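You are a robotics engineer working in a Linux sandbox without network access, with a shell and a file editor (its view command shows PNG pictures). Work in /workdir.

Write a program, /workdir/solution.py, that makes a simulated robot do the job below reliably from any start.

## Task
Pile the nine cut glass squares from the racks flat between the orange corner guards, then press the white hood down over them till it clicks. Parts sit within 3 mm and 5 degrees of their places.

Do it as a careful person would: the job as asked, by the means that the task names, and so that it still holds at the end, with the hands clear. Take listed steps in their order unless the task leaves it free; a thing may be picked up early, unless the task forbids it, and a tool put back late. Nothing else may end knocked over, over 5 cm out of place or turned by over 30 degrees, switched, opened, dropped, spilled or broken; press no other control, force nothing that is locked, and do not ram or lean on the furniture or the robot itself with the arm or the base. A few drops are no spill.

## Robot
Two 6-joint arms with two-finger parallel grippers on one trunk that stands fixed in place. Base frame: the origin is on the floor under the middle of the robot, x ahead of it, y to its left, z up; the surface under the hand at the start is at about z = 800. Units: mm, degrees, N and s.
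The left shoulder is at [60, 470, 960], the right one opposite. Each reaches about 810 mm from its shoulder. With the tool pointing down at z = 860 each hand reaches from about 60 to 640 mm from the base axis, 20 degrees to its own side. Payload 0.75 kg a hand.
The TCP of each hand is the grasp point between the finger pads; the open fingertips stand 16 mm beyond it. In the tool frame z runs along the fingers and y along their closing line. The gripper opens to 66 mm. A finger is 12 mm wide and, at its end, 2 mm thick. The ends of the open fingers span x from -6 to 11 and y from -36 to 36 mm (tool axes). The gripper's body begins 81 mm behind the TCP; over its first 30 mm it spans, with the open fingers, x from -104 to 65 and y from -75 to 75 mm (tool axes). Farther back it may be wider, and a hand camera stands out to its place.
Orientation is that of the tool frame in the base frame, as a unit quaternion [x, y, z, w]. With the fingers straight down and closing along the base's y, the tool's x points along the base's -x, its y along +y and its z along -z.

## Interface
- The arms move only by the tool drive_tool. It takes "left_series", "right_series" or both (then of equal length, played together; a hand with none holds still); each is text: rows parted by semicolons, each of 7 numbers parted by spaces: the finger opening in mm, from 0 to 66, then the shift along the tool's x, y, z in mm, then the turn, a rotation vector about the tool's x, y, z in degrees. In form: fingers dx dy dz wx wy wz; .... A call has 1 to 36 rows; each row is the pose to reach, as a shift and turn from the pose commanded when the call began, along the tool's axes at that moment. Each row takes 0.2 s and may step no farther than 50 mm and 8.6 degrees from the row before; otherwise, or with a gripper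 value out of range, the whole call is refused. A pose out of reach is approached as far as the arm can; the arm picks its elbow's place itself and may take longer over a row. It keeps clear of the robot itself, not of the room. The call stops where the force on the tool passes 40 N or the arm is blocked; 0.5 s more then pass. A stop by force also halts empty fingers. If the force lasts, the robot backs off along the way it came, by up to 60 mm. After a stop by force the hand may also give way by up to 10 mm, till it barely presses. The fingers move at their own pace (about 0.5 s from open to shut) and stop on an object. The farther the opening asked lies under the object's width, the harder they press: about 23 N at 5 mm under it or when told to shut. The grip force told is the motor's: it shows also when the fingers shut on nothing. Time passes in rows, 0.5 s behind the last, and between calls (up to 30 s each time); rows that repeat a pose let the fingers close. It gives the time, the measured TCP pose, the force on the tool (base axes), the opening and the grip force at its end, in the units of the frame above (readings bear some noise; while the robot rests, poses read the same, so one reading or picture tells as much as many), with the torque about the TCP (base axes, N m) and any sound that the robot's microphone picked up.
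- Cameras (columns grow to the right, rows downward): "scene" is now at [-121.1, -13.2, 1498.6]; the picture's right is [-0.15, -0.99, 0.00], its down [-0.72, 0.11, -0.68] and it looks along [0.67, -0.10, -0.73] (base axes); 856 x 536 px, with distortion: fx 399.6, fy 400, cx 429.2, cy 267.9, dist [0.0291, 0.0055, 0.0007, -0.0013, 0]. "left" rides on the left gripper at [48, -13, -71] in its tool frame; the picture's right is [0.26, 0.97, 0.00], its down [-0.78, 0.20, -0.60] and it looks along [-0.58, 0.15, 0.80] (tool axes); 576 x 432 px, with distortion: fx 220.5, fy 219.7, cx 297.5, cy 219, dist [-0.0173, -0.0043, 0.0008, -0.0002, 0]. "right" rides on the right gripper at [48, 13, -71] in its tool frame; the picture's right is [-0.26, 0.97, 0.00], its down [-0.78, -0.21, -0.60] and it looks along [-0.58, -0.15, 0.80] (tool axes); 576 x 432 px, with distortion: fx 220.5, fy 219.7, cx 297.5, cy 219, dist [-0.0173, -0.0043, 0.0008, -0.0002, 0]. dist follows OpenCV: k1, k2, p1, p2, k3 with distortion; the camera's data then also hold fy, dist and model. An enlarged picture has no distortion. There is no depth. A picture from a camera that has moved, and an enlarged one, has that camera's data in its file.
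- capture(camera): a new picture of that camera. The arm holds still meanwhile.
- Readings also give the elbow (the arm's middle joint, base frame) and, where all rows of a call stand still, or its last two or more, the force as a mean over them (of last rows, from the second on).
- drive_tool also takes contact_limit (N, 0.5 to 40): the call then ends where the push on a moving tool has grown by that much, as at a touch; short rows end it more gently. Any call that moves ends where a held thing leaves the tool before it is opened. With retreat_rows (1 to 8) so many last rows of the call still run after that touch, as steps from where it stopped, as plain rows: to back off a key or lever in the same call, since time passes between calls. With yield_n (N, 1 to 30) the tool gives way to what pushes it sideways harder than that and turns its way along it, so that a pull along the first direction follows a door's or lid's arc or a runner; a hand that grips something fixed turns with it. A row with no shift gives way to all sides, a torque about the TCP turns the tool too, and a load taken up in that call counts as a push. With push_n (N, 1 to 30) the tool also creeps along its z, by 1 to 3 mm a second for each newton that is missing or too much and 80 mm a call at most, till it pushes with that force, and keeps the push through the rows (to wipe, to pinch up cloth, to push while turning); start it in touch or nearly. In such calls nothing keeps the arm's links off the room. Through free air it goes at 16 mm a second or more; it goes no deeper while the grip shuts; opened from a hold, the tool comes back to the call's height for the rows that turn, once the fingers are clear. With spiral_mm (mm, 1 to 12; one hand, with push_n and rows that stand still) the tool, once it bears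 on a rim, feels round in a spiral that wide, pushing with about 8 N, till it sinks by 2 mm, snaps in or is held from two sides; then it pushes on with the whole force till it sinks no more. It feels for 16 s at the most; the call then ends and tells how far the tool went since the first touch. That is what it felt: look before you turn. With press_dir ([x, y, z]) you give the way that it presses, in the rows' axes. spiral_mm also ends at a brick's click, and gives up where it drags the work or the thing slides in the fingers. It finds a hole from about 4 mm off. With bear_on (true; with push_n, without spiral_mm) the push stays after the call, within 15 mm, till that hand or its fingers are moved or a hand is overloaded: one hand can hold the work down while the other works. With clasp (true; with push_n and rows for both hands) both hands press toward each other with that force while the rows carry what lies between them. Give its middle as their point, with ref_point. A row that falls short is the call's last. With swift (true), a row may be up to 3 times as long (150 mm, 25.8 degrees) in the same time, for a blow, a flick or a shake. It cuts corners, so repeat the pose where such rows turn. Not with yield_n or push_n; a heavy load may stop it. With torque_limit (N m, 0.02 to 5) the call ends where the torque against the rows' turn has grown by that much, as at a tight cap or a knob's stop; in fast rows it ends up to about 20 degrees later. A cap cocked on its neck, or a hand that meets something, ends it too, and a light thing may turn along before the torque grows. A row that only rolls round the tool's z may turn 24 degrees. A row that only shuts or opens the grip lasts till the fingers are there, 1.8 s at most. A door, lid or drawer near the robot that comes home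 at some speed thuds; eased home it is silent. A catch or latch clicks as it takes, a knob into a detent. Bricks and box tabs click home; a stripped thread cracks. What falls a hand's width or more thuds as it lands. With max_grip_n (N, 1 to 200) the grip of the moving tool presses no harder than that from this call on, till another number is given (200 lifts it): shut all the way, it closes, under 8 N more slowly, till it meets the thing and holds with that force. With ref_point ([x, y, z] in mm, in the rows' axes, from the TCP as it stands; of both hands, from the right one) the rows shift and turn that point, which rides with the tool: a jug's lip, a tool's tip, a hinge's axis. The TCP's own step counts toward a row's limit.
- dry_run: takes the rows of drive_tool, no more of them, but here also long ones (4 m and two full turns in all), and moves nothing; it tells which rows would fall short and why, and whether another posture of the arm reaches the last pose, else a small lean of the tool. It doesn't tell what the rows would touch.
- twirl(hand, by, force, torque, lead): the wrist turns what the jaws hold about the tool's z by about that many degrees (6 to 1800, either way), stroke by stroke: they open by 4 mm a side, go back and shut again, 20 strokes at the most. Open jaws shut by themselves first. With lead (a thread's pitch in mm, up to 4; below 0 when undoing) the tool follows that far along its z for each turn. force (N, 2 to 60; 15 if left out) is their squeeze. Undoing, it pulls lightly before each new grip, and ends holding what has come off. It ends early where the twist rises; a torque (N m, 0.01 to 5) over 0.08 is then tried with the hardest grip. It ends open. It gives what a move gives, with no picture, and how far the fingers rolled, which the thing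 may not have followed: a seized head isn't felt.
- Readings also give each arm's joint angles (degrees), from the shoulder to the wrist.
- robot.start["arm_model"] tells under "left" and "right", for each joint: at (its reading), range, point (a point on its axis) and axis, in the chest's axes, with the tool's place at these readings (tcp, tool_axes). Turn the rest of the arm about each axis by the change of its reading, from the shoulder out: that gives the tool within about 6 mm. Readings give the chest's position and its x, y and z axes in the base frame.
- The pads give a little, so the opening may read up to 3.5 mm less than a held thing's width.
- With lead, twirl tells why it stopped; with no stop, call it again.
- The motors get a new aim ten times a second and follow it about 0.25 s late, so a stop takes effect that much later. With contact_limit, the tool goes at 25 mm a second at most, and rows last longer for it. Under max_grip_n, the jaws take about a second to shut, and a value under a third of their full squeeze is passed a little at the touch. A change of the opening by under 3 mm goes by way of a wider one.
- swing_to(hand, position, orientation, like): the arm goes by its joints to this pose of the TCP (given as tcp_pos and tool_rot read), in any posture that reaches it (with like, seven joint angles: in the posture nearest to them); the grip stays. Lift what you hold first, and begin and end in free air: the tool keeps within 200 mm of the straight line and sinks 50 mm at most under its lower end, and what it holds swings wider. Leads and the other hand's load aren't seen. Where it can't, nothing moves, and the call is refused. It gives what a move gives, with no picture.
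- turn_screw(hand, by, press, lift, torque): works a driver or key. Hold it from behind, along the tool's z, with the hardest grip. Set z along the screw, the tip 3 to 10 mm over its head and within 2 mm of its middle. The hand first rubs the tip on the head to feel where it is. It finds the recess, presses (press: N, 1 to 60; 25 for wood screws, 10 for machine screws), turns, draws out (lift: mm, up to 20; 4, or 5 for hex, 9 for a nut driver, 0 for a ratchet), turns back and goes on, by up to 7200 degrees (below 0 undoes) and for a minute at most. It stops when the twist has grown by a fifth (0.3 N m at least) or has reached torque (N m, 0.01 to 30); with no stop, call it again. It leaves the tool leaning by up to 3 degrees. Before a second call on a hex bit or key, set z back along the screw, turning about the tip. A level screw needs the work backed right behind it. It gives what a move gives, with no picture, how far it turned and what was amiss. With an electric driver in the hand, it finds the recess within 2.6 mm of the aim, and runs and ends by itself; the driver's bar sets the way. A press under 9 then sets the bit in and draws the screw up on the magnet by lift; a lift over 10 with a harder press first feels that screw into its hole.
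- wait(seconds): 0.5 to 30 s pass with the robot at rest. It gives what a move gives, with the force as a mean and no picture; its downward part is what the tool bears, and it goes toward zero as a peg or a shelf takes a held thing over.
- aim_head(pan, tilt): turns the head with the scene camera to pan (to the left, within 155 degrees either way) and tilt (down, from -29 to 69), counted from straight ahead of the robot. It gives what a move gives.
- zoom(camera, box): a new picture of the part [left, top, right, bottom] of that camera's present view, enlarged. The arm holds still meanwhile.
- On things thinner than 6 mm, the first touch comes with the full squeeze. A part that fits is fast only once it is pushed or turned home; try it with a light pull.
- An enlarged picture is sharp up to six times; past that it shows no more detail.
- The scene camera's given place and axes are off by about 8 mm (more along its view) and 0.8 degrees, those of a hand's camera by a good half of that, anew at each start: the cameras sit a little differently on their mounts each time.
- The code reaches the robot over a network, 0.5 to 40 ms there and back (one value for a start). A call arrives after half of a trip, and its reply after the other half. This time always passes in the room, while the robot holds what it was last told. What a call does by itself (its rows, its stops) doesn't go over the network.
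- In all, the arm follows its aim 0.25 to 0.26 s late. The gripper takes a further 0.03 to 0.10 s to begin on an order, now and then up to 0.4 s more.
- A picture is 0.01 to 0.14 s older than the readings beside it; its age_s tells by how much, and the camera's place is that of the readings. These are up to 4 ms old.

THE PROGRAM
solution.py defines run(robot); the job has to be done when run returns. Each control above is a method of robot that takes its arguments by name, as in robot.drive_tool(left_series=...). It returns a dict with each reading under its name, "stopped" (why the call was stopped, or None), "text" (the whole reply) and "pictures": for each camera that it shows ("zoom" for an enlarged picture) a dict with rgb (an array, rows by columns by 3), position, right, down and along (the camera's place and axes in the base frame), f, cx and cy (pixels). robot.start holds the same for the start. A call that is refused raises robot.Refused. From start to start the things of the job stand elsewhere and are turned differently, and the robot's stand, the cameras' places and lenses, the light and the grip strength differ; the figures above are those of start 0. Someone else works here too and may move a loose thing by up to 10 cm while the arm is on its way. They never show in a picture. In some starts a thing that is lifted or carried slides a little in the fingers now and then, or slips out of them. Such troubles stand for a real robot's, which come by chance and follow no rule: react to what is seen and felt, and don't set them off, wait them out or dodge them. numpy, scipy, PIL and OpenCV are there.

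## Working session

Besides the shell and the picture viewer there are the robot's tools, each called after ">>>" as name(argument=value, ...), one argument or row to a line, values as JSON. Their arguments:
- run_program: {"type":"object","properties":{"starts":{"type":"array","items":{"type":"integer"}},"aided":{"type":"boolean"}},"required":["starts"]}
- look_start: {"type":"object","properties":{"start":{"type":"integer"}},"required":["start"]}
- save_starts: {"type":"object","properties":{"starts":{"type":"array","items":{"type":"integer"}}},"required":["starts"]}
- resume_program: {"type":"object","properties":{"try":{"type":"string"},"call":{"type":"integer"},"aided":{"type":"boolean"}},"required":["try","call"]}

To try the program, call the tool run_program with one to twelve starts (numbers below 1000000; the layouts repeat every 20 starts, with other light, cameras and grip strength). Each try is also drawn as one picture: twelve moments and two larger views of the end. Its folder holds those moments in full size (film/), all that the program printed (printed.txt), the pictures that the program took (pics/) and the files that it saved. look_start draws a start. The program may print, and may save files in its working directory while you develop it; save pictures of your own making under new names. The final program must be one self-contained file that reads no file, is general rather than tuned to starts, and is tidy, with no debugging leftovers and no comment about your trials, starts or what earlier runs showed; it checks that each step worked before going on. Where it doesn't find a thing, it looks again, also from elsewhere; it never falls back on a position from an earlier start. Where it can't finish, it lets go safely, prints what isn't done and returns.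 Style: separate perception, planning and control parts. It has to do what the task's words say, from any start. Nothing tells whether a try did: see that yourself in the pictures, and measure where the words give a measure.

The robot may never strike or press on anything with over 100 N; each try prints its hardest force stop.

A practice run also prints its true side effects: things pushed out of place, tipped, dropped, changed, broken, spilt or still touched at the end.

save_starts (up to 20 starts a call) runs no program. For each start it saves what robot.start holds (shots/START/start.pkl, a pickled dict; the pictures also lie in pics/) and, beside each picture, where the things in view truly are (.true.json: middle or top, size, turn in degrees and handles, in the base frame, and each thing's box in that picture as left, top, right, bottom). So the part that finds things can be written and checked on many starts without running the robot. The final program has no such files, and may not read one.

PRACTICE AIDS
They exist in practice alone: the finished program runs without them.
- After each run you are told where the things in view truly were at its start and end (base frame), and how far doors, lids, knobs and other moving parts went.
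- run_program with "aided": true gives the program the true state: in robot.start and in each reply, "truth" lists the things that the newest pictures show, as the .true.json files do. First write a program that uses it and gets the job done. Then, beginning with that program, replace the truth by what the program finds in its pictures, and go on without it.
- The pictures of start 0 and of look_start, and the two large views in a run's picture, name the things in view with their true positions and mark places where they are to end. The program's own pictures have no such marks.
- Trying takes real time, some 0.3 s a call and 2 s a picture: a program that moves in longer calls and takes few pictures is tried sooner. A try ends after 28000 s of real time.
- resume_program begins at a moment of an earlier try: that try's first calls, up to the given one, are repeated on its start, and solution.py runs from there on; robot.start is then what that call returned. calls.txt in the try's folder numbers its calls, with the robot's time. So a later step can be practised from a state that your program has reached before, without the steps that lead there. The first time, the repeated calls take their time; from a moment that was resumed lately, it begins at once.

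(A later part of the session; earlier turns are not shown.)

```bash
cd /workdir; cat src/d_control.py
```

```text
# =============================================================================
# Control
# =============================================================================

class Trouble(Exception):
    """A step did not work."""


class Load:
    """What a hand carries: a body, its pose in the tool's frame, and its poses on the way up from its place."""

    def __init__(self, body, held, way):
        self.body, self.held, self.gripped, self.way = body, held, held, way

    lift = property(lambda self: self.way @ inverse(self.held))


class Arm:
    """Moves one arm along paths of postures, and makes up for its joints' friction.

    Each joint rests behind its aim by a lag that depends on the way it last turned, and the shoulder's also on
    how far the arm leans out. The lags are learnt as it goes.
    """

    FAST, GENTLE, SLOW = 130.0, 50.0, 25.0      # mm a second
    ROW_TIME, MOST_ROWS = 0.2, 30
    LAGS = ((-0.16, -1.46, -0.92, -0.4, -0.37, -0.27), (0.14, 0.1, 0.0, 0.44, 0.29, 0.23))
    LEAN_LAGS, LOAD_LAG = (-1.77, -0.53), -0.23

    def __init__(self, robot, belief, hand):
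        self.robot, self.belief, self.hand = robot, belief, hand
        self.camera = HandCamera(robot, belief, hand)
        self.kinematics = self.camera.kinematics
        self.lags = np.array(self.LAGS)
        self.asked_opening = WIDE_OPEN
        self.reply = robot.start
        self.aim, self.aim_known = self.reading, False
        self.load, self.heard = None, ""

    reading = property(lambda self: tool_reading(self.reply, self.hand))
    opening = property(lambda self: self.reply[self.hand + "_opening"])
    offsets = property(lambda self: self.belief[self.hand, "joints"])
    joints = property(lambda self: self.kinematics.solve(self.reading) + self.offsets)
    pose = property(lambda self: self.kinematics.tool(self.joints))

    def swing(self, tool):
        """Go to a pose in free air by the robot's own means; from then on the aim is known."""
        try:
            reply = self.robot.swing_to(hand=self.hand, position=tool[:3, 3].tolist(),
                                        orientation=Rotation.from_matrix(tool[:3, :3]).as_quat().tolist(),
                                        like=np.insert(self.kinematics.solve(tool), 2, 0).tolist())
        except self.robot.Refused:
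            return False
        self.reply = reply
        self.aim, self.aim_known = (self.reading, False) if reply["stopped"] else (tool, True)
        return self.aim_known

    def send(self, aims):
        far, angle = gap(self.aim, aims[0])
        aims = [*line(self.aim, aims[0], int(max(far / 40, angle / 7)) + 1), *aims[1:]]
        rows = (" ".join(f"{value:.2f}" for value in (self.asked_opening, *to_step(inverse(self.aim) @ aim))) for aim in aims)
        self.reply = self.robot.drive_tool(**{self.hand + "_series": "; ".join(rows)})
        self.aim = aims[-1]
        self.heard += str(self.reply.get("heard") or "")
        if self.reply["stopped"]:
            self.aim, self.aim_known = self.reading, False
            raise Trouble(f"the {self.hand} arm was stopped: {self.reply['stopped']}")

    def follow(self, postures, speed, free=True):
        """Go through these postures. In free air, what is left of the way at the end corrects the lags."""
        path = np.vstack([self.joints, postures])
        if np.isnan(path).any():
            raise Trouble(f"a pose is out of the {self.hand} arm's reach")
        tools = self.kinematics.tool(path)
        way = np.cumsum([0] + [max(far, 4.5 * angle) + 1e-6 for far, angle in map(gap, tools, tools[1:])])
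        pieces = int(way[-1] / (speed * self.ROW_TIME * (self.MOST_ROWS - 3))) + 1
        count = int(way[-1] / pieces / (speed * self.ROW_TIME)) + 3
        pace = np.minimum(1, np.minimum(np.arange(count) + 0.5, np.arange(count)[::-1] + 0.5) / 2)
        for piece in range(pieces):
            marks = way[-1] * (piece + np.cumsum(pace) / pace.sum()) / pieces
            rows = np.column_stack([np.interp(marks, way, joint) for joint in path.T])
            self.push_through(rows, free)

    def push_through(self, rows, free):
        sides, side = [], np.zeros(6)
        for change in np.diff(np.vstack([self.joints, rows]), axis=0):
            side = np.clip(side + change / 0.12, -1, 1)
            sides.append(side)
        lags = np.tile(self.lags[:, None], (1, len(rows), 1))
        lean = np.sin(np.radians(rows[:, 1] - self.offsets[1] + self.kinematics.crook))
        lags[..., 1] += np.outer(self.LEAN_LAGS, lean) + self.LOAD_LAG * bool(self.load)
        middle, band = rows + lags.mean(axis=0), (lags[1] - lags[0]) / 2
        aims = middle + band * np.array(sides)
        self.send(self.kinematics.tool(np.vstack([aims, aims[-1], middle[-1]]) - self.offsets))
        if free:
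            left = np.clip(rows[-1] - self.joints, -0.8, 0.8)
            self.lags += 0.35 * left * [side < -0.7, side > 0.7]
            self.lags = self.lags.mean(axis=0) + np.outer((-1, 1), np.maximum((self.lags[1] - self.lags[0]) / 2, 0.08))

    def through(self, tools, speed, free=True):
        """Go straight from pose to pose."""
        poses = np.concatenate([line(a, b, 6) for a, b in zip([self.pose, *tools], tools)])
        self.follow(self.kinematics.solve(poses), speed, free)

    def miss(self, goal, points):
        """How far these points on the tool are from where the goal puts them; height counts half."""
        return np.linalg.norm((apply(goal, points) - apply(self.pose, points)) * (1, 1, 0.5), axis=1).max()

    def settle(self, goal, points, tolerance, speed=GENTLE):
        for _ in range(6):
            if self.miss(goal, points) <= tolerance:
                break
            self.through([goal], speed)
        return self.miss(goal, points)

    def sink(self, goal):
        """Go slowly down to a pose; return how far above it the tool is held up."""
        self.through([goal], self.SLOW, False)
        return self.pose[2, 3] - goal[2, 3]

    def grip(self, opening):
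        self.asked_opening = opening
        self.send([self.aim])

    def calibrate_camera(self):
        shots = [(self.camera.whole, self.opening)]
        for opening in (Pick.OPENING, WIDE_OPEN):
            self.grip(opening)
            shots.insert(0, (self.camera.capture(), self.opening))
        if not self.camera.calibrate(shots):
            raise Trouble(f"the fingers do not show in the {self.hand} camera")

    def points(self):
        """Points on the gripper and its load, in the tool's frame."""
        return carrying(self.load.body, self.load.held, self.opening) if self.load else gripper_points(WIDE_OPEN)

    def bodies(self):
        """What the arm hides from the scene camera: groups of bodies, each with its pose."""
        forearm, tool = self.kinematics.links(self.joints)
        hand = [box(*spans) for spans in GRIPPER_BODY] + [box(both(40), both(40), (-230, -81))]
        hand += [body for side in (-1, 1) for body in finger_bodies(side, self.opening)]
        hand += [self.load.body.moved(self.load.held)] if self.load else []
        return (hand, tool), ([box(both(40), both(40), (-330, 30))], forearm)


class Job:
    """The job's steps. Each checks its outcome, and returns the step that follows or raises Trouble."""

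    MOST_SETBACKS = 6       # in a row, with no pane laid between them
    HEAD_VIEWS = ((0, 47), (-14, 54), (14, 41))

    def __init__(self, robot):
        self.robot, self.belief = robot, Belief()
        self.belief.put("level", [BOARD_Z], spread(1.5))
        self.room = Room(self.belief)
        self.scene = SceneCamera(robot, self.belief)
        self.arms = {hand: Arm(robot, self.belief, hand) for hand in RACKS}
        self.arm = self.arms["left"]
        self.pick = self.lay = self.cover = None
        self.released = None        # the last pane's pose in the tool's frame, once it was let go on the pile
        self.step, self.setbacks = self.get_ready, 0
        self.ready, self.flat, self.clicked, self.finished = False, 0, False, False

    # ---- Moving --------------------------------------------------------------

    def route(self, tool):
        arm = self.arm
        route = plan_route(self.room, arm.kinematics, arm.joints, arm.kinematics.solve(tool), arm.points())
        if route is None:
            raise Trouble(f"there is no free way for the {arm.hand} arm")
        return route

    def travel(self, tool):
        self.arm.follow(self.route(tool), self.arm.FAST)

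    @staticmethod
    def parking(arm):
        return shift(300, -520 * arm.kinematics.sense, 1150) @ turn("y", 180)

    def park(self):
        if gap(self.arm.pose, self.parking(self.arm))[0] > 60:
            self.travel(self.parking(self.arm))
        if not self.arm.aim_known:
            self.arm.swing(self.parking(self.arm))

    def step_aside(self, tool):
        """Go to this pose if there is a way to it, or else park."""
        try:
            route = self.route(tool)
        except Trouble:
            return self.park()
        self.arm.follow(route, self.arm.FAST)

    def employ(self, hand):
        """Work with this arm from now on, and keep the other out of the way."""
        if hand != self.arm.hand:
            self.park()
            self.arm = self.arms[hand]

    def rise(self):
        """Lift the tool and its load clear of the work, as straight up as the arm can."""
        arm = self.arm
        lack = shortfall(apply(arm.pose, arm.points())[:, 2].min(), BOARD_Z + PANE_TOP + 20)
        inward = unit(arm.kinematics.root[:3, 3] - arm.pose[:3, 3]) * (1, 1, 0)
        for share in (0, 0.15, 0.3, 0.6) if lack else ():
            goal = shift(*(lack * (UP + share * inward))) @ arm.pose
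            if arm.kinematics.slack(arm.kinematics.solve(goal)) > 0:
                return arm.through([goal], arm.GENTLE, False)

    def let_go(self, opening):
        """Open the jaws and draw them back off the load."""
        arm = self.arm
        arm.load = None
        arm.grip(opening)
        arm.through([shift(z=20) @ arm.pose @ shift(z=-35)], arm.GENTLE, False)

    # ---- Looking -------------------------------------------------------------

    def overview(self, points, behind_racks=True):
        """The scene camera's enlarged picture of these points. The arm is masked, and so are the racked panes' edges."""
        picture = self.scene.hide(self.scene.zoom(points), *self.arm.bodies())
        return self.scene.hide(picture, (pane_rims(self.room.slots), self.room.board)) if behind_racks else picture

    def base_overview(self):
        return self.overview(outline(self.room.base, PLINTH_HALF + 10, GUARD_TOP + 10))

    def rack_overview(self, slots):
        corners = [(x, y + side, z) for x, y in slots for side in both(PANE_SIDE / 2) for z in (RACK_TOP, PANE_TOP)]
        return self.overview(apply(self.room.board, corners), behind_racks=False)

    def locate(self, name, model, centre, spans, step, yaws):
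        """Find a thing with the scene camera: first within these spans round a pose, then farther off."""
        for look, view in enumerate(self.HEAD_VIEWS):
            if look:
                self.scene.aim(*view)
            xs, ys = (np.arange(-span - 60 * look, span + 60 * look + 1, size) for span, size in zip(spans, step))
            corners = np.vstack([part.solid.corners for part in model.parts])
            region = np.vstack([corners + (x, y, 0) for x in xs[[0, -1]] for y in ys[[0, -1]]])
            picture = self.overview(apply(centre, 0.85 * region), behind_racks=name != "board")
            if self.scene.scan(picture, name, model, centre, xs, ys, yaws):
                return
        raise Trouble(f"the {name} is not to be seen")

    def survey(self):
        """Find the racks, the base and the hood, or make sure that they are where they were."""
        room, scene, quarter = self.room, self.scene, np.arange(-45, 45, 6)
        scene.aim(*self.HEAD_VIEWS[0])
        known = "board" in self.belief.groups
        if known and room.slots:
            self.belief.loosen("board", adrift(3, 0.5))
            known = not scene.sight(self.rack_overview(room.slots), "board", rack_model(room.slots)).contrary
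        if not known:
            self.locate("board", rack_model(room.slots), shift(430, 20, BOARD_Z), (130, 200), (4, 12), np.arange(-8, 9))
        if room.hood_is != "on":
            self.locate("base", base_model(room.piled), room.board @ shift(20), (150, 130), (5, 5), quarter)
        if room.hood_is == "aside":
            self.locate("hood", hood_model(), room.board @ shift(70, -190), (110, 130), (5, 5), quarter)

    def take_stock(self):
        """See which slots hold panes. One that is in none may have fallen on the pile, which is checked next."""
        room, picture = self.room, self.rack_overview(ALL_SLOTS)
        fit = self.scene.find(picture, rack_model(ALL_SLOTS), room.board, spread(1, 1, 1, 0.1, 0.1, 0.1), 0)
        seen = [slot for slot, found, sought in zip(ALL_SLOTS, fit.found, fit.sought) if found > 0.55 * sought]
        if len(seen) == PANE_COUNT - room.piled:
            room.racked = {rack: [slot for slot in RACKS[rack] if slot in seen] for rack in RACKS}
        room.piled = PANE_COUNT - len(room.slots)

    def look(self, name, model, enlarged=None):
        """Sight a thing with the hand's camera; if it does not show, once more from a little aside."""
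        arm = self.arm
        for again in (False, True):
            if again:
                arm.through([shift(z=10) @ arm.pose @ shift(0, 0, -15) @ turn("z", 8)], arm.GENTLE)
            picture = arm.camera.capture()
            if arm.load and not again:
                self.check_load(picture)
            if enlarged is not None:
                picture = arm.camera.zoom(enlarged)
            fit = arm.camera.sight(self.unobstructed(picture), name, model)
            if fit.clear:
                return fit
        raise Trouble(f"the {name} is not where it was")

    def unobstructed(self, picture):
        arm = self.arm
        return arm.camera.hide(picture, arm.opening, [arm.load.body.moved(arm.load.held)] if arm.load else [])

    def look_at_base(self):
        self.look("base", base_model(self.room.piled), outline(self.room.base, GUARD_OUTER + 8, GUARD_TOP))

    def check_load(self, picture, knocked=False):
        """See how the load lies between the fingers now."""
        arm, load = self.arm, self.arm.load
        if self.room.hood_is == "carried":
            picture, model, doubts = arm.camera.hide(picture, arm.opening), hood_model(), HOOD_GRIP
        else:
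            model, doubts = pane_model(load.held, arm.opening), [doubt + knocked * KNOCK for doubt in PANE_GRIP]
        fit, slid = arm.camera.follow_load(picture, model, load.gripped, doubts)
        if arm.opening < 1.5 or not fit.clear:
            raise Trouble("the load does not show between the fingers")
        load.held, load.gripped = fit.pose, fit.pose if slid or knocked else load.gripped
< truncated lines 302-347 >
...f that can be done."""
        room = self.room
        for slots in ([rack[0] for rack in room.racked.values() if rack], room.slots):
            plans = [(plan[0] + 12 * (arm is not self.arm), hand, plan[1]) for hand, arm in self.arms.items()
                     for slot in slots if (plan := plan_pane(room, arm.kinematics, arm.camera.mount[:3, 3], slot))]
            if plans:
                return min(plans)[1:]
        raise Trouble("no arm can bring another pane to the base")

    def take_pane(self):
        hand, pick = self.choose_pane()
        self.employ(hand)
        arm, room, self.pick, self.lay, self.released = self.arm, self.room, pick, None, None
        rack = next(slots for slots in room.racked.values() if pick.slot in slots)
        tips = [(x, 0, FINGER_TIP) for x in both(20)]
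        for back in (110, 50) if len(rack) in map(len, RACKS.values()) or self.setbacks else (50,):
            self.travel(pick.tool(room.board, back))
            fit = self.look("board", rack_model(rack))
        if fit.found[rack.index(pick.slot)] < 0.4 * fit.sought[rack.index(pick.slot)]:
            raise Trouble("a pane is not in its slot")
        arm.grip(pick.OPENING)
        arm.settle(pick.tool(room.board, 32), tips, 2.5)
        if arm.settle(pick.tool(room.board), tips, 1.3) > 4:
            raise Trouble("the fingers do not get round the pane")
        arm.load = Load(pane_body(), self.pinch(pick), pick.way(room.board))
        rack.remove(pick.slot)
        arm.through(arm.load.lift[1:], arm.GENTLE)
        return self.lay_pane

    def pinch(self, pick):
        """Shut the jaws on a pane and return its pose in the tool's frame. Both its ends show only while they are open."""
        arm, standing = self.arm, pick.way(self.room.board)[0]
        model = pane_model(inverse(arm.pose) @ standing, arm.opening, PANE_TOP - RACK_TOP)
        fit = arm.camera.find(arm.camera.capture(), model, standing, spread(3, 2, 3, 1, 0.7, 1))
        arm.grip(0)
        if not PANE_THICK - 3.5 < arm.opening < PANE_THICK + 2:
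            raise Trouble("the fingers shut on no pane")
        held = from_step(to_step(inverse(arm.pose) @ (fit.pose if fit.clear else standing)) * (1, 0, 1, 0, 1, 0))
        fit = arm.camera.find_held(arm.camera.capture(), pane_model(held, arm.opening, PANE_TOP - RACK_TOP), held,
                                   spread(0.5, 0.8, 0.2, 1, 0.2, 0.7))
        return fit.pose if fit.clear else held

    def lay_pane(self):
        arm, room, load = self.arm, self.room, self.arm.load
        camera, floor = arm.camera.mount[:3, 3], pile_top(room.piled)
        lay = self.lay = plan_lay(room, arm.kinematics, camera, load.held, arm.joints)
        if lay is None:
            raise Trouble("the pane cannot be laid as it is held")
        self.travel(lay.viewing(room.base, load.held, camera))
        self.look_at_base()
        arm.through([lay.holding(room.base, load.held, height, lay.GAP) for height in (lay.ABOVE, lay.ENTRY + 12)], arm.GENTLE)
        base = self.stand_pane(floor)
        arm.load, self.released = None, load.held
        room.piled += 1
        lack = lay.release_depth(floor) - grip_depth(load.held)
        if abs(lack) > 3.5:
            arm.grip(PANE_THICK + 5)
            self.released = load.held @ shift(z=-lack)
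            arm.sink(lay.holding(base, self.released, floor, 1.5))
        arm.grip(WIDE_OPEN)
        self.ease_down(lay.lowering(base, self.released, floor), arm.GENTLE)
        self.step_aside(load.lift[-1])
        return self.check_pile

    def stand_pane(self, floor):
        """Stand the pane on the pile by the far guards; return the base's pose, shifted as the pane found it.

        A corner that is caught on a guard swings the pane toward that guard, so the next try is made to the other side.
        """
        arm, room, lay, load = self.arm, self.room, self.lay, self.arm.load
        across, aside = lay.across(room.base), np.eye(4)
        holding = lambda height, gap: lay.holding(aside @ room.base, load.held, height, gap)
        for _ in range(5):
            self.bring(lambda: holding(lay.ENTRY, lay.GAP), LOWER_CORNERS, 1.4)
            above, held = holding(lay.ENTRY + 4, lay.GAP), load.held
            if self.lower_pane(holding, floor):
                return aside @ room.base
            self.check_load(arm.camera.capture(), knocked=True)
            swing = apply(arm.pose @ load.held, (0, 0, PANE_SIDE)) - apply(arm.pose @ held, (0, 0, PANE_SIDE))
            aside = shift(*across * np.copysign(3.5, -swing @ across)) @ aside
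            arm.through([above], arm.SLOW, False)
            self.check_load(arm.camera.capture(), knocked=True)
        raise Trouble("the pane does not go down between the guards")

    def lower_pane(self, holding, floor):
        """Tell whether the pane gets past the guards' tops and stands on the pile."""
        arm, load, gap = self.arm, self.arm.load, self.lay.GAP - 1
        if arm.sink(holding(max(GUARD_TOP - 12, floor + 2), gap)) > 5:
            return False
        if floor < GUARD_TOP - 20:
            arm.through([holding(floor + 5, gap)], arm.SLOW)
        for _ in range(2):
            arm.through([holding(floor + 3, 2), holding(floor, 1.5)], arm.SLOW, False)
            self.check_load(arm.camera.capture())
            corners = apply(load.held, LOWER_CORNERS)
            if apply(inverse(self.room.base) @ arm.pose, corners)[:, 2].max() > GUARD_TOP - 5:
                break
            if arm.miss(holding(floor, 1.5), corners) < 4:
                return True
        return False

    def ease_down(self, way, speed):
        """Take the lower finger down this way with the pane's edge on it, and draw it out."""
        arm, floor = self.arm, pile_top(self.room.piled - 1)
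        arm.through(way, speed, False)
        high = arm.pose[2, 3] - way[-1][2, 3]
        if high > 1.5:
            arm.through([shift(z=-min(high, 4) / 2) @ way[-1]], arm.SLOW, False)
        *out, up = self.lay.leaving(self.room.base, self.released, floor)
        arm.through(out, arm.SLOW / 2, False)
        arm.through([up], arm.FAST)

    def reseat_pane(self):
        """Ease the last pane off the near guards, where the finger may have left it."""
        arm = self.arm
        above, behind, *way = self.lay.reseating(self.room.base, self.released, pile_top(self.room.piled - 1))
        self.travel(above)
        self.look_at_base()
        arm.through([behind], arm.GENTLE)
        arm.settle(behind, [(0, 0, FINGER_TIP)], 1.0)
        self.ease_down(way, arm.SLOW / 2)
        self.park()

    def check_pile(self):
        room = self.room
        if room.piled and not self.pile_is_flat():
            self.park()
            if self.released is not None and self.setbacks < 3 and not self.pile_is_flat():
                self.reseat_pane()
            if not self.pile_is_flat():
                raise Trouble("the last pane does not lie flat")
        if room.piled > self.flat:
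            self.flat, self.setbacks = room.piled, 0
        if self.scene.sight(self.overview(outline(room.hood, HOOD_HALF + 15, KNOB_TOP)), "hood", hood_model()).contrary:
            raise Trouble("the hood is not where it was")
        return self.take_pane if room.slots else self.take_hood

    # ---- The hood ------------------------------------------------------------

    def clasp_knob(self, hood):
        arm, cover = self.arm, self.cover
        if arm.settle(cover.tool(hood), [(x, 0, 0) for x in both(20)], 1.5) > 4:
            raise Trouble("the fingers do not get round the knob")
        arm.grip(0)
        if not 2 * KNOB_RADIUS - 8 < arm.opening < 2 * KNOB_RADIUS + 3:
            raise Trouble("the fingers shut on no knob")
        arm.load = Load(hood_body(), cover.held, np.array([hood @ shift(z=up) for up in (0, 20, cover.ABOVE)]))

    def take_hood(self):
        room = self.room
        plans = [(plan, hand) for hand, arm in self.arms.items() if (plan := plan_hood(room, arm.kinematics))]
        if not plans:
            raise Trouble("no arm can bring the hood to the base")
        (_, cover), hand = min(plans)
        self.employ(hand)
        arm, self.cover = self.arm, cover
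        self.travel(cover.setting(room.base)[0])
        self.look_at_base()
        self.travel(cover.viewing(room.hood))
        self.look("hood", hood_model())
        arm.settle(cover.tool(room.hood, 15, 25), [(x, 0, 0) for x in both(20)], 3)
        self.look("hood", hood_model())
        self.clasp_knob(room.hood)
        room.hood_is = "carried"
        arm.through(arm.load.lift[1:], arm.GENTLE)
        return self.set_hood

    def lower_hood(self, height):
        """Aim the hood's rim at this height over the base; return the height that it got to."""
        arm = self.arm
        arm.through([self.cover.holding(self.room.base, arm.load.held, height)], arm.SLOW, False)
        return (inverse(self.room.base) @ arm.pose @ arm.load.held)[2, 3]

    def set_hood(self):
        arm, room, cover = self.arm, self.room, self.cover
        self.check_load(arm.camera.capture())
        self.travel(cover.holding(room.base, arm.load.held, cover.ABOVE))
        if self.scene.sight(self.base_overview(), "base", base_model(room.piled)).contrary:
            raise Trouble("the base is not where it was")
        arm.heard = ""
        for way in cover.ways_aside(room.base):
            holding = lambda height: cover.holding(shift(*way) @ room.base, arm.load.held, height)
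            self.bring(lambda: holding(cover.ENTRY), hood_body().corners, 1.3)
            if arm.sink(holding(GUARD_TOP - 18)) < 7:
                break
            arm.through([holding(cover.ENTRY + 4)], arm.SLOW, False)
        else:
            raise Trouble("the hood is held up on the guards")
        if self.lower_hood(PLINTH_TOP + 14) > PLINTH_TOP + 23:
            raise Trouble("the hood does not go over the guards")
        room.hood_is = "on"
        return self.press_hood

    def press_hood(self):
        arm, room = self.arm, self.room
        if not arm.load:
            seat = room.hood @ turn("z", self.cover.side)
            self.travel(self.cover.viewing(seat))
            arm.through([self.cover.tool(seat, 15, 25)], arm.GENTLE)
            self.clasp_knob(seat)
        for depth in (2, 10, 18, 30):
            rim = self.lower_hood(PLINTH_TOP - depth)
            self.clicked = "snap" in arm.heard and rim < PLINTH_TOP + 6
            if self.clicked or rim > PLINTH_TOP + 10 and depth > 2:
                break
        arm.through([arm.pose], arm.SLOW, False)
        self.let_go(WIDE_OPEN)
        return self.check_hood

    def check_hood(self):
        self.park()
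        if not self.clicked:
            raise Trouble("the hood has not clicked")
        if not self.hood_sits():
            raise Trouble("the hood does not show on the base")
        self.finished = True

    # ---- Setbacks ------------------------------------------------------------

    def back_out(self):
        """Bring the arm clear of the work, with its load unless that is lost or is the hood on the base."""
        arm, room = self.arm, self.room
        if arm.load and (arm.opening < 1.5 or room.hood_is == "on"):
            arm.load = None
        if not arm.load and arm.asked_opening == 0:
            self.let_go(WIDE_OPEN if self.cover else Pick.OPENING)
        self.rise()
        if not arm.load:
            arm.grip(WIDE_OPEN)
        self.park()

    def put_back(self):
        """Set the load down: the hood where it was taken, or a pane in a free slot."""
        arm, room, load = self.arm, self.room, self.arm.load
        if room.hood_is == "carried":
            self.travel(load.lift[-1])
            arm.through(load.lift[-2::-1], arm.GENTLE, False)
            self.let_go(WIDE_OPEN)
        else:
            self.rack_pane()
        self.back_out()

    def rack_pane(self):
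        arm, room, load = self.arm, self.room, self.arm.load
        pick = plan_return(room, arm.kinematics, load.held, arm.joints)
        if pick is None:
            raise Trouble("the pane cannot be put back as it is held")
        load.way = pick.way(room.board)
        self.travel(load.lift[-1])
        for lower in (load.lift[2], load.lift[1]):
            picture = arm.camera.capture()
            self.check_load(picture)
            if room.slots:
                arm.camera.sight(self.unobstructed(picture), "board", rack_model(room.slots))
            arm.through([lower], arm.GENTLE)
        for way in np.outer((0, 1.5, -1.5, 3, -3, 4.5, -4.5), room.board[:3, 0]):
            inside, above = shift(*way) @ pick.way(room.board)[:2] @ inverse(load.held)
            arm.settle(above, apply(load.held, LOWER_CORNERS), 0.8)
            if arm.sink(shift(z=6) @ inside) < 6:
                arm.sink(inside)
                return self.let_go(pick.OPENING)
            arm.through([above], arm.SLOW, False)
        raise Trouble("the pane does not go into its slot")

    def recover(self):
        """Back out of a step that did not work, look round anew, and return the step to go on with."""
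        arm, room = self.arm, self.room
        if not self.ready:
            return self.get_ready
        self.back_out()
        if arm.load and self.setbacks % 2 == 0:
            self.put_back()
        if self.cover and not arm.load:
            self.scene.aim(*self.HEAD_VIEWS[self.setbacks % len(self.HEAD_VIEWS)])
            room.hood_is = "on" if self.clicked or self.hood_sits() else "aside"
        if room.hood_is == "on":
            self.clicked |= "snap" in arm.heard
            return self.check_hood if self.clicked else self.press_hood
        self.belief.loosen((arm.hand, "joints"), spread([0.3] * 6))
        self.survey()
        if arm.load:
            return self.set_hood if room.hood_is == "carried" else self.lay_pane
        self.take_stock()
        return self.check_pile

    def give_up(self):
        try:
            if self.ready:
                self.back_out()
            if self.arm.load:
                self.put_back()
        except (Trouble, self.robot.Refused) as trouble:
            print(f"The {self.arm.hand} hand may not be clear: {trouble}.")
        print(f"Not done: {self.flat} of the {PANE_COUNT} panes were seen to lie flat on the pile,"
              f" and the hood is not known to be pressed home.")

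    def do(self):
        while self.step and self.setbacks <= self.MOST_SETBACKS:
            try:
                self.step = self.step()
            except (Trouble, self.robot.Refused) as trouble:
                print(f"Setback: {trouble}.")
                self.room.failed.append(self.cover or self.lay or self.pick)
                self.step, self.setbacks = self.recover, self.setbacks + 1
        if self.finished:
            print("Done: the panes lie flat between the guards and the hood has clicked home.")
        else:
            self.give_up()


def run(robot):
    Job(robot).do()
```

```bash
cd /workdir; sed -n 298,350p src/d_control.py; cat src/c_planning.py
```

```text
        fit, slid = arm.camera.follow_load(picture, model, load.gripped, doubts)
        if arm.opening < 1.5 or not fit.clear:
            raise Trouble("the load does not show between the fingers")
        load.held, load.gripped = fit.pose, fit.pose if slid or knocked else load.gripped

    def bring(self, goal, corners, tolerance):
        """Bring these corners of the load over the guards. goal() is asked anew, for the load may slide meanwhile."""
        arm = self.arm
        for _ in range(4):
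            arm.settle(goal(), apply(arm.load.held, corners), tolerance)
            picture = arm.camera.capture()
            self.check_load(picture)
            if arm.camera.sight(self.unobstructed(picture), "base", base_model(self.room.piled)).contrary:
                raise Trouble("the base is not where it was")
            if arm.miss(goal(), apply(arm.load.held, corners)) < tolerance + 0.8:
                return
        raise Trouble("the load cannot be brought in line with the guards")

    def pile_is_flat(self):
        """Whether the pile's top is level and as high as so many panes make it."""
        room, picture = self.room, self.base_overview()
        self.belief.loosen("base", adrift(1.5, 0.7))
        guards = self.scene.sight(picture, "base", base_model(room.piled))
        if guards.contrary:
            raise Trouble("the base is not where it was")
        model = pile_model(room.piled, inverse(guards.pose)[:3, 3])
        top = Search(picture, model, guards.pose, spread(0.8, 0.8, 3, 2.5, 2.5, 0.7)).best(3)
        return (guards.clear and top.support > 0.6 and top.found.min() > 12
                and -2 < top.step[2] < 3.3 and np.hypot(*top.step[3:5]) < 1.6)

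    def hood_sits(self):
        """Whether the hood is down over the guards."""
        seat = self.room.base @ shift(z=PLINTH_TOP)
        picture = self.overview(outline(seat, HOOD_HALF + 15, KNOB_TOP))
        fit = self.scene.find(picture, hood_model(), seat, spread(2, 2, 3, 1, 1, 1))
        return fit.clear and max(gap(fit.pose, seat)) < 7

    # ---- The panes -----------------------------------------------------------

    def get_ready(self):
        for arm in self.arms.values():
            if not arm.swing(self.parking(arm)):
                raise Trouble(f"the {arm.hand} arm does not get out of the way")
            arm.calibrate_camera()
        self.survey()
        self.ready = True
        return self.take_pane

    def choose_pane(self):
        """The arm and the pinch for the next pane: the foremost of a rack if that can be done."""
        room = self.room
        for slots in ([rack[0] for rack in room.racked.values() if rack], room.slots):
            plans = [(plan[0] + 12 * (arm is not self.arm), hand, plan[1]) for hand, arm in self.arms.items()
# =============================================================================
# Planning
# =============================================================================

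def gripper_points(opening):
    solids = [solid for side in (-1, 1) for solid in finger_bodies(side, opening)]
    return np.vstack([solid.along_edges(25) for solid in solids + [box(*spans) for spans in GRIPPER_BODY]])


def carrying(solid, held, opening):
    """Points on the gripper and on what it holds, in the tool's frame."""
    return np.vstack([gripper_points(opening), apply(held, solid.along_edges(25))])


class Room:
    """Where the things are believed to stand, and how far the job has got."""

    def __init__(self, belief):
        self.belief = belief
        self.racked = {rack: list(slots) for rack, slots in RACKS.items()}
        self.piled = 0
        self.hood_is = "aside"      # then "carried", then "on"
        self.failed = []            # plans that went wrong

    board = property(lambda self: self.belief.place("board"))
    base = property(lambda self: self.belief.place("base"))
    hood = property(lambda self: self.base @ shift(z=PLINTH_TOP) if self.hood_is == "on" else self.belief.place("hood"))

    slots = property(lambda self: [slot for rack in self.racked.values() for slot in rack])

    def dislike(self, plan):
        return 12 * self.failed.count(plan)

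    def obstacles(self):
        """Boxes by name, each as a pose and its spans."""
        found = {"table": (np.eye(4), both(2000), both(2000), (0, BOARD_Z)),
                 "stock": (self.board, (172, 400), (150, 400), (0, 172)),
                 "leaflet": (self.board @ shift(178) @ turn("y", 22), (0, 200), (-320, 220), (0, 290)),
                 "plinth": (self.base, both(PLINTH_HALF), both(PLINTH_HALF), (0, pile_top(self.piled)))}
        for angle in (0, 90, 180, 270):
            found["guard", angle] = (self.base @ turn("z", angle), (GUARD_END, GUARD_OUTER),
                                     (GUARD_END, GUARD_OUTER), (0, GUARD_TOP))
        if self.hood_is != "carried":
            found["hood"] = (self.hood, both(HOOD_HALF), both(HOOD_HALF), (0, HOOD_TOP))
            found["knob"] = (self.hood, both(KNOB_RADIUS), both(KNOB_RADIUS), (0, KNOB_TOP))
        for rack, slots in RACKS.items():
            (first, y), (last, _) = slots[0], slots[-1]
            found["rack", rack] = (self.board, (first - 25, last + 25), (y - 60, y + 60), (0, RACK_TOP))
            for x, y in self.racked[rack]:
                found["pane", (x, y)] = (self.board @ shift(x, y), both(PANE_THICK / 2), both(PANE_SIDE / 2), (0, PANE_TOP))
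        return found

    def clearance(self, kinematics, joints, points, skip=()):
        """The least gap of the arm, and of these points on its tool, to the things not skipped."""
        forearm, tool = kinematics.links(joints)
        place = lambda poses, local: local @ np.swapaxes(poses[..., :3, :3], -1, -2) + poses[..., None, :3, 3]
        balls = [place(tool, np.outer((-135, -170), UP)), place(forearm, np.outer(-np.arange(0, 301, 50), UP))]
        centres = np.concatenate([place(tool, points), *balls], axis=-2)
        radii = np.r_[np.zeros(len(points)), np.full(centres.shape[-2] - len(points), 45.0)]
        least = np.inf
        for name, (placed, *spans) in self.obstacles().items():
            if name in skip or name[0] in skip:
                continue
            low, high = np.transpose(spans)
            beyond = np.abs(apply(inverse(placed), centres) - (low + high) / 2) - (high - low) / 2
            gaps = np.linalg.norm(np.maximum(beyond, 0), axis=-1) + np.minimum(beyond.max(axis=-1), 0)
            least = np.minimum(least, (gaps - radii).min(axis=-1))
        return least


def plan_route(room, kinematics, start, goal, points, margin=25.0):
    """Postures from one to another through free air: directly, or by way of a third. None if there is no way."""
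    needed = min(margin, room.clearance(kinematics, np.array([start, goal]), points).min() - 2)
    random = np.random.default_rng(0)
    share = np.linspace(0, 1, 25)[:, None]
    for spread in np.r_[0, np.linspace(3, 40, 200)]:
        bulge = spread * random.normal(size=6) * (0.5, 1, 1, 1, 1, 0.5)
        route = start + share * (goal - start) + 4 * share * (1 - share) * bulge
        if (kinematics.slack(route).min() >= min(3, kinematics.slack(route[[0, -1]]).min())
                and room.clearance(kinematics, route, points).min() >= needed):
            return route
    return None


def pane_leaning(tilt, height, gap=0.0):
    """A pane in the base's frame that leans back from the guards at +x, its lowest edge at this height."""
    ahead = GUARD_INNER - PANE_THICK * np.sin(np.radians(tilt)) - gap
    return shift(ahead, 0, height) @ turn("y", tilt) @ FLAT @ shift(0, PANE_THICK / 2, -PANE_SIDE)


def grip_depth(held):
    """How far the fingertips reach down a pane that has this pose in the tool's frame."""
    return apply(inverse(held), [(x, 0, FINGER_TIP) for x in FINGER_WEDGE[0][1]])[:, 2].max()


class Pick(namedtuple("Pick", "slot flip lean drift")):
    """A pinch on a pane's upper edge. The tool leans in the pane's plane, and drifts to the robot as it lifts."""

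    OPENING, DEPTH = 24.0, 20.0

    @property
    def held(self):
        """The pane in the tool's frame."""
        leaning = turn("y", -self.lean)
        return leaning @ shift(z=grip_depth(leaning) - self.DEPTH)

    def way(self, board):
        """The pane's poses from its slot to above the rack."""
        return np.array([board @ shift(-self.drift * share, 0, height) @ pane_in_slot(self.slot) @ turn("z", self.flip)
                         for share, height in ((0, 0), (0, 40), (0.5, 95), (1, 150))])

    def tool(self, board, back=0.0):
        return self.way(board)[0] @ inverse(self.held) @ shift(z=-back)

    def key_poses(self, board):
        return np.array([self.tool(board, 110), self.tool(board, 50), *self.way(board) @ inverse(self.held)])


class Lay(namedtuple("Lay", "side flip tilt")):
    """A pane is stood against the two far guards, let go, and eased down on the lower finger.

    The poses are the tool's, for a base at this pose and a pane that lies at held in the tool's frame.
    """

    ABOVE, ENTRY = 140.0, GUARD_TOP + 8      # heights of the pane's lowest edge on the way in
    GAP = 7.0                                # it keeps off the far guards as it goes down, or it would wedge
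    SLIDE = 5.0                              # its upper edge slides this far down the finger as the jaws open

    def across(self, base):
        """The direction of the pane's lower edge."""
        return (base @ turn("z", self.side))[:3, 1]

    def release_depth(self, floor):
        """The grip's depth that leaves the pane's edge below the guards' tops when the fingertip is on the floor."""
        return min(self.SLIDE + (GUARD_TOP - 6 - floor) / np.sin(np.radians(self.tilt)), Pick.DEPTH)

    def around(self, base, held, pane):
        return base @ turn("z", self.side) @ pane @ turn("z", self.flip) @ inverse(held)

    def holding(self, base, held, height, gap):
        return self.around(base, held, pane_leaning(self.tilt, height, gap))

    def viewing(self, base, held, camera):
        """A pose from which the camera at this place on the tool sees all four guards beside the pane."""
        below = -1 if self.flip == 0 else 1
        spot = (-10, 80 * below, 190) if below * camera[1] > 0 else (12, 108 * below, 190)
        tool = self.holding(base, held, 0, 0)
        tool = shift(*(apply(base, (0, 0, 70)) - apply(tool, spot))) @ tool
        lowest = apply(inverse(base) @ tool @ held, (0, 0, PANE_SIDE))[2]
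        return shift(z=shortfall(lowest, self.ABOVE + 10)) @ tool

    def reaching(self, base, held, places):
        """With the jaws wide open: the lower fingertip at these places, each given ahead of the middle and up."""
        to_pane = turn("y", self.tilt) @ FLAT @ shift(0, WIDE_OPEN / 2, -grip_depth(held))
        return np.array([self.around(base, held, shift(x, 0, z) @ to_pane) for x, z in places])

    def lowering(self, base, held, floor):
        """Down along the arc of the pane's near edge, till the fingertip is on the floor.

        On a high pile the finger also pushes the pane up to the far guards, or it would land on the near ones.
        """
        tilt = np.radians(self.tilt)
        to_tip = max(grip_depth(held) - self.SLIDE, 4) * np.array([np.cos(tilt), -np.sin(tilt)])
        angles = np.linspace(tilt - np.arcsin((WIDE_OPEN - PANE_THICK) / 2 / PANE_SIDE), np.arcsin(-to_tip[1] / PANE_SIDE), 12)
        gaps = np.linspace(2, np.interp(GUARD_TOP - floor, (13, 33), (-2, 2)), len(angles))
        edges = [apply(pane_leaning(angle, floor, gap), (0, -PANE_THICK / 2, 0))[::2]
                 for angle, gap in zip(np.degrees(angles), gaps)]
        return self.reaching(base, held, edges + to_tip)

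    def leaving(self, base, held, floor):
        """Out from under the pane, and up. By a high pile the finger dips too, so that no pane can ride out on it."""
        out, low = (-82, GUARD_TOP - 23) if floor > GUARD_TOP - 20 else (-64, floor)
        return self.reaching(base, held, [(-GUARD_INNER - 1, floor), (-64, low), (out, low), (out, low + 90)])

    def reseating(self, base, held, floor):
        """Under the edge of a pane that lies on the near guards, forward with it, and down."""
        under, ahead = GUARD_TOP - 5, -52 + 5 / np.tan(np.radians(self.tilt))
        return self.reaching(base, held, [(-82, under + 60), (-82, under), (ahead, under), (ahead, floor)])

    def key_poses(self, base, held, floor, camera):
        shut = [self.holding(base, held, height, gap) for height, gap in ((self.ABOVE, self.GAP), (self.ENTRY, self.GAP), (floor, 0))]
        return np.array([self.viewing(base, held, camera), *shut, *self.lowering(base, held, floor)[[5, -1]],
                         *self.leaving(base, held, floor)[2:]])


def shortfall(value, wanted):
    return max(wanted - value, 0.0)


def rate_picks(room, kinematics, slot):
    """The feasible pinches on a pane, each with its cost and its last posture."""
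    fingers = gripper_points(Pick.OPENING)
    for flip, lean, drift in itertools.product((0, 180), (0, -15, 15, -30, 30, -45, 45), (0, 70)):
        pick = Pick(slot, flip, lean, drift)
        joints = kinematics.solve(pick.key_poses(room.board))
        slack = kinematics.slack(joints).min()
        if slack < 2 or np.abs(np.diff(joints, axis=0)).max() > 60:
            continue
        skip = [("pane", slot)]
        clearance = min(room.clearance(kinematics, joints[:3], fingers, skip).min(),
                        room.clearance(kinematics, joints[3:], carrying(pane_body(), pick.held, PANE_THICK), skip).min())
        if clearance > 6:
            cost = 2 * shortfall(slack, 16) + abs(lean) / 3 + drift / 35 + shortfall(clearance, 10)
            yield cost + room.dislike(pick), pick, joints[-1]


def rate_lays(room, kinematics, held, camera):
    """The feasible ways to lay a pane that is held so, each with its cost and its first posture."""
    shut, wide = carrying(pane_body(), held, PANE_THICK), gripper_points(WIDE_OPEN)
    for side, flip, tilt in itertools.product((0, 90, 180, 270), (0, 180), (26, 32, 38, 45, 52, 60, 66, 72)):
        lay = Lay(side, flip, tilt)
        joints = kinematics.solve(lay.key_poses(room.base, held, pile_top(room.piled), camera))
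        slack = kinematics.slack(joints).min()
        if slack < 2 or np.abs(np.diff(joints, axis=0)).max() > 60:
            continue
        clearance = min(room.clearance(kinematics, joints[:4], shut, ("plinth", "guard")).min(),
                        room.clearance(kinematics, joints[3:], wide, ("plinth",)).min())
        if clearance > 6:
            cost = 2 * shortfall(slack, 16) + abs(tilt - 60) / 3 + 1.5 * shortfall(clearance, 18)
            yield cost + room.dislike(lay), lay, joints[0]


def plan_lay(room, kinematics, camera, held, joints):
    """The best way to lay a pane that is held so, from this posture; None if there is none."""
    plans = [(cost + np.abs(above - joints).max() / 40, lay) for cost, lay, above in rate_lays(room, kinematics, held, camera)]
    return min(plans)[1] if plans else None


def plan_pane(room, kinematics, camera, slot):
    """The best pick and lay of one pane by one arm, with their cost; None if there is none."""
    lays, plans = {}, []
    for cost, pick, lifted in rate_picks(room, kinematics, slot):
        if pick.lean not in lays:
            lays[pick.lean] = list(rate_lays(room, kinematics, pick.held, camera))
        plans += [(cost + more + np.abs(above - lifted).max() / 40, pick, lay) for more, lay, above in lays[pick.lean]]
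    return min(plans, default=None)


def plan_return(room, kinematics, held, joints):
    """The best way into a free slot for a pane that is held so, from this posture; None if there is none."""
    points, plans = carrying(pane_body(), held, PANE_THICK), []
    for slot, flip, drift in itertools.product(set(ALL_SLOTS) - set(room.slots), (0, 180), (0, 70)):
        pick = Pick(slot, flip, 0, drift)
        way = kinematics.solve(pick.way(room.board) @ inverse(held))
        slack = kinematics.slack(way).min()
        if slack > 2 and np.abs(np.diff(way, axis=0)).max() < 60 and room.clearance(kinematics, way, points, ["rack"]).min() > 6:
            plans.append((2 * shortfall(slack, 16) + drift / 35 + np.abs(way[-1] - joints).max() / 40, pick))
    return min(plans)[1] if plans else None


class Cover(namedtuple("Cover", "yaw tilt side")):
    """A grip on the hood's knob, and the turn with which the hood goes on the base."""

    ABOVE, ENTRY = GUARD_TOP + 30, GUARD_TOP + 8      # heights of the rim on the way in

    @staticmethod
    def ways_aside(base):
        """Shifts to try in turn, till the hood is not held up on the guards."""
        return [(0, 0, 0), *itertools.product(both(2.5), both(2.5), [0])] @ base[:3, :3].T

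    @property
    def held(self):
        """The hood in the tool's frame; the fingertips keep just above its top."""
        tips = FINGER_TIP * np.cos(np.radians(self.tilt)) + 8 * abs(np.sin(np.radians(self.tilt)))
        return shift(FINGER_MIDDLE) @ turn("y", 180 - self.tilt) @ turn("z", -self.yaw) @ shift(z=-HOOD_TOP - 3 - tips)

    def tool(self, hood, up=0.0, back=0.0):
        return hood @ shift(z=up) @ inverse(self.held) @ shift(z=-back)

    def holding(self, base, held, height):
        return base @ turn("z", self.side) @ shift(z=height) @ inverse(held)

    def viewing(self, placed):
        """A pose from which the camera sees all of the hood or the base, clear of the fingers."""
        return self.tool(placed, 20, 70)

    def taking(self, hood):
        return np.array([self.viewing(hood), self.tool(hood, 15, 25), self.tool(hood), self.tool(hood, self.ABOVE)])

    def setting(self, base):
        hood = base @ turn("z", self.side)
        return np.array([self.viewing(hood @ shift(z=20)), self.tool(hood, self.ABOVE), self.tool(hood, PLINTH_TOP),
                         self.tool(hood, PLINTH_TOP - 30)])


def plan_hood(room, kinematics):
    """The best way for one arm to put the hood on, with its cost; None if there is none."""
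    tilts = (0, -15, 15, -30, 30, -40, 40, -50, 50, -60, 60)
    covers = [Cover(*choice) for choice in itertools.product(range(0, 360, 15), tilts, (0, 90, 180, 270))]
    hood, base = room.hood, room.base
    joints = kinematics.solve([np.vstack([cover.taking(hood), cover.setting(base)]) for cover in covers])
    slack = kinematics.slack(joints).min(axis=1)
    turns = np.abs(np.diff(joints, axis=1)).max(axis=(1, 2))
    plans, gripper = [], gripper_points(WIDE_OPEN)
    for k in np.flatnonzero((slack > 2) & (turns < 120)):
        cost = 2 * shortfall(slack[k], 16) + abs(covers[k].tilt) / 2 + turns[k] / 40 + room.dislike(covers[k])
        if not plans or cost < min(plans)[0]:
            clearance = min(room.clearance(kinematics, joints[k, :-1], gripper, ("hood", "knob")).min(),
                            room.clearance(kinematics, joints[k, 2], gripper[gripper[:, 2] < -60]))
            if clearance > 6:
                plans.append((cost + shortfall(clearance, 18), covers[k]))
    return min(plans, default=None)
```

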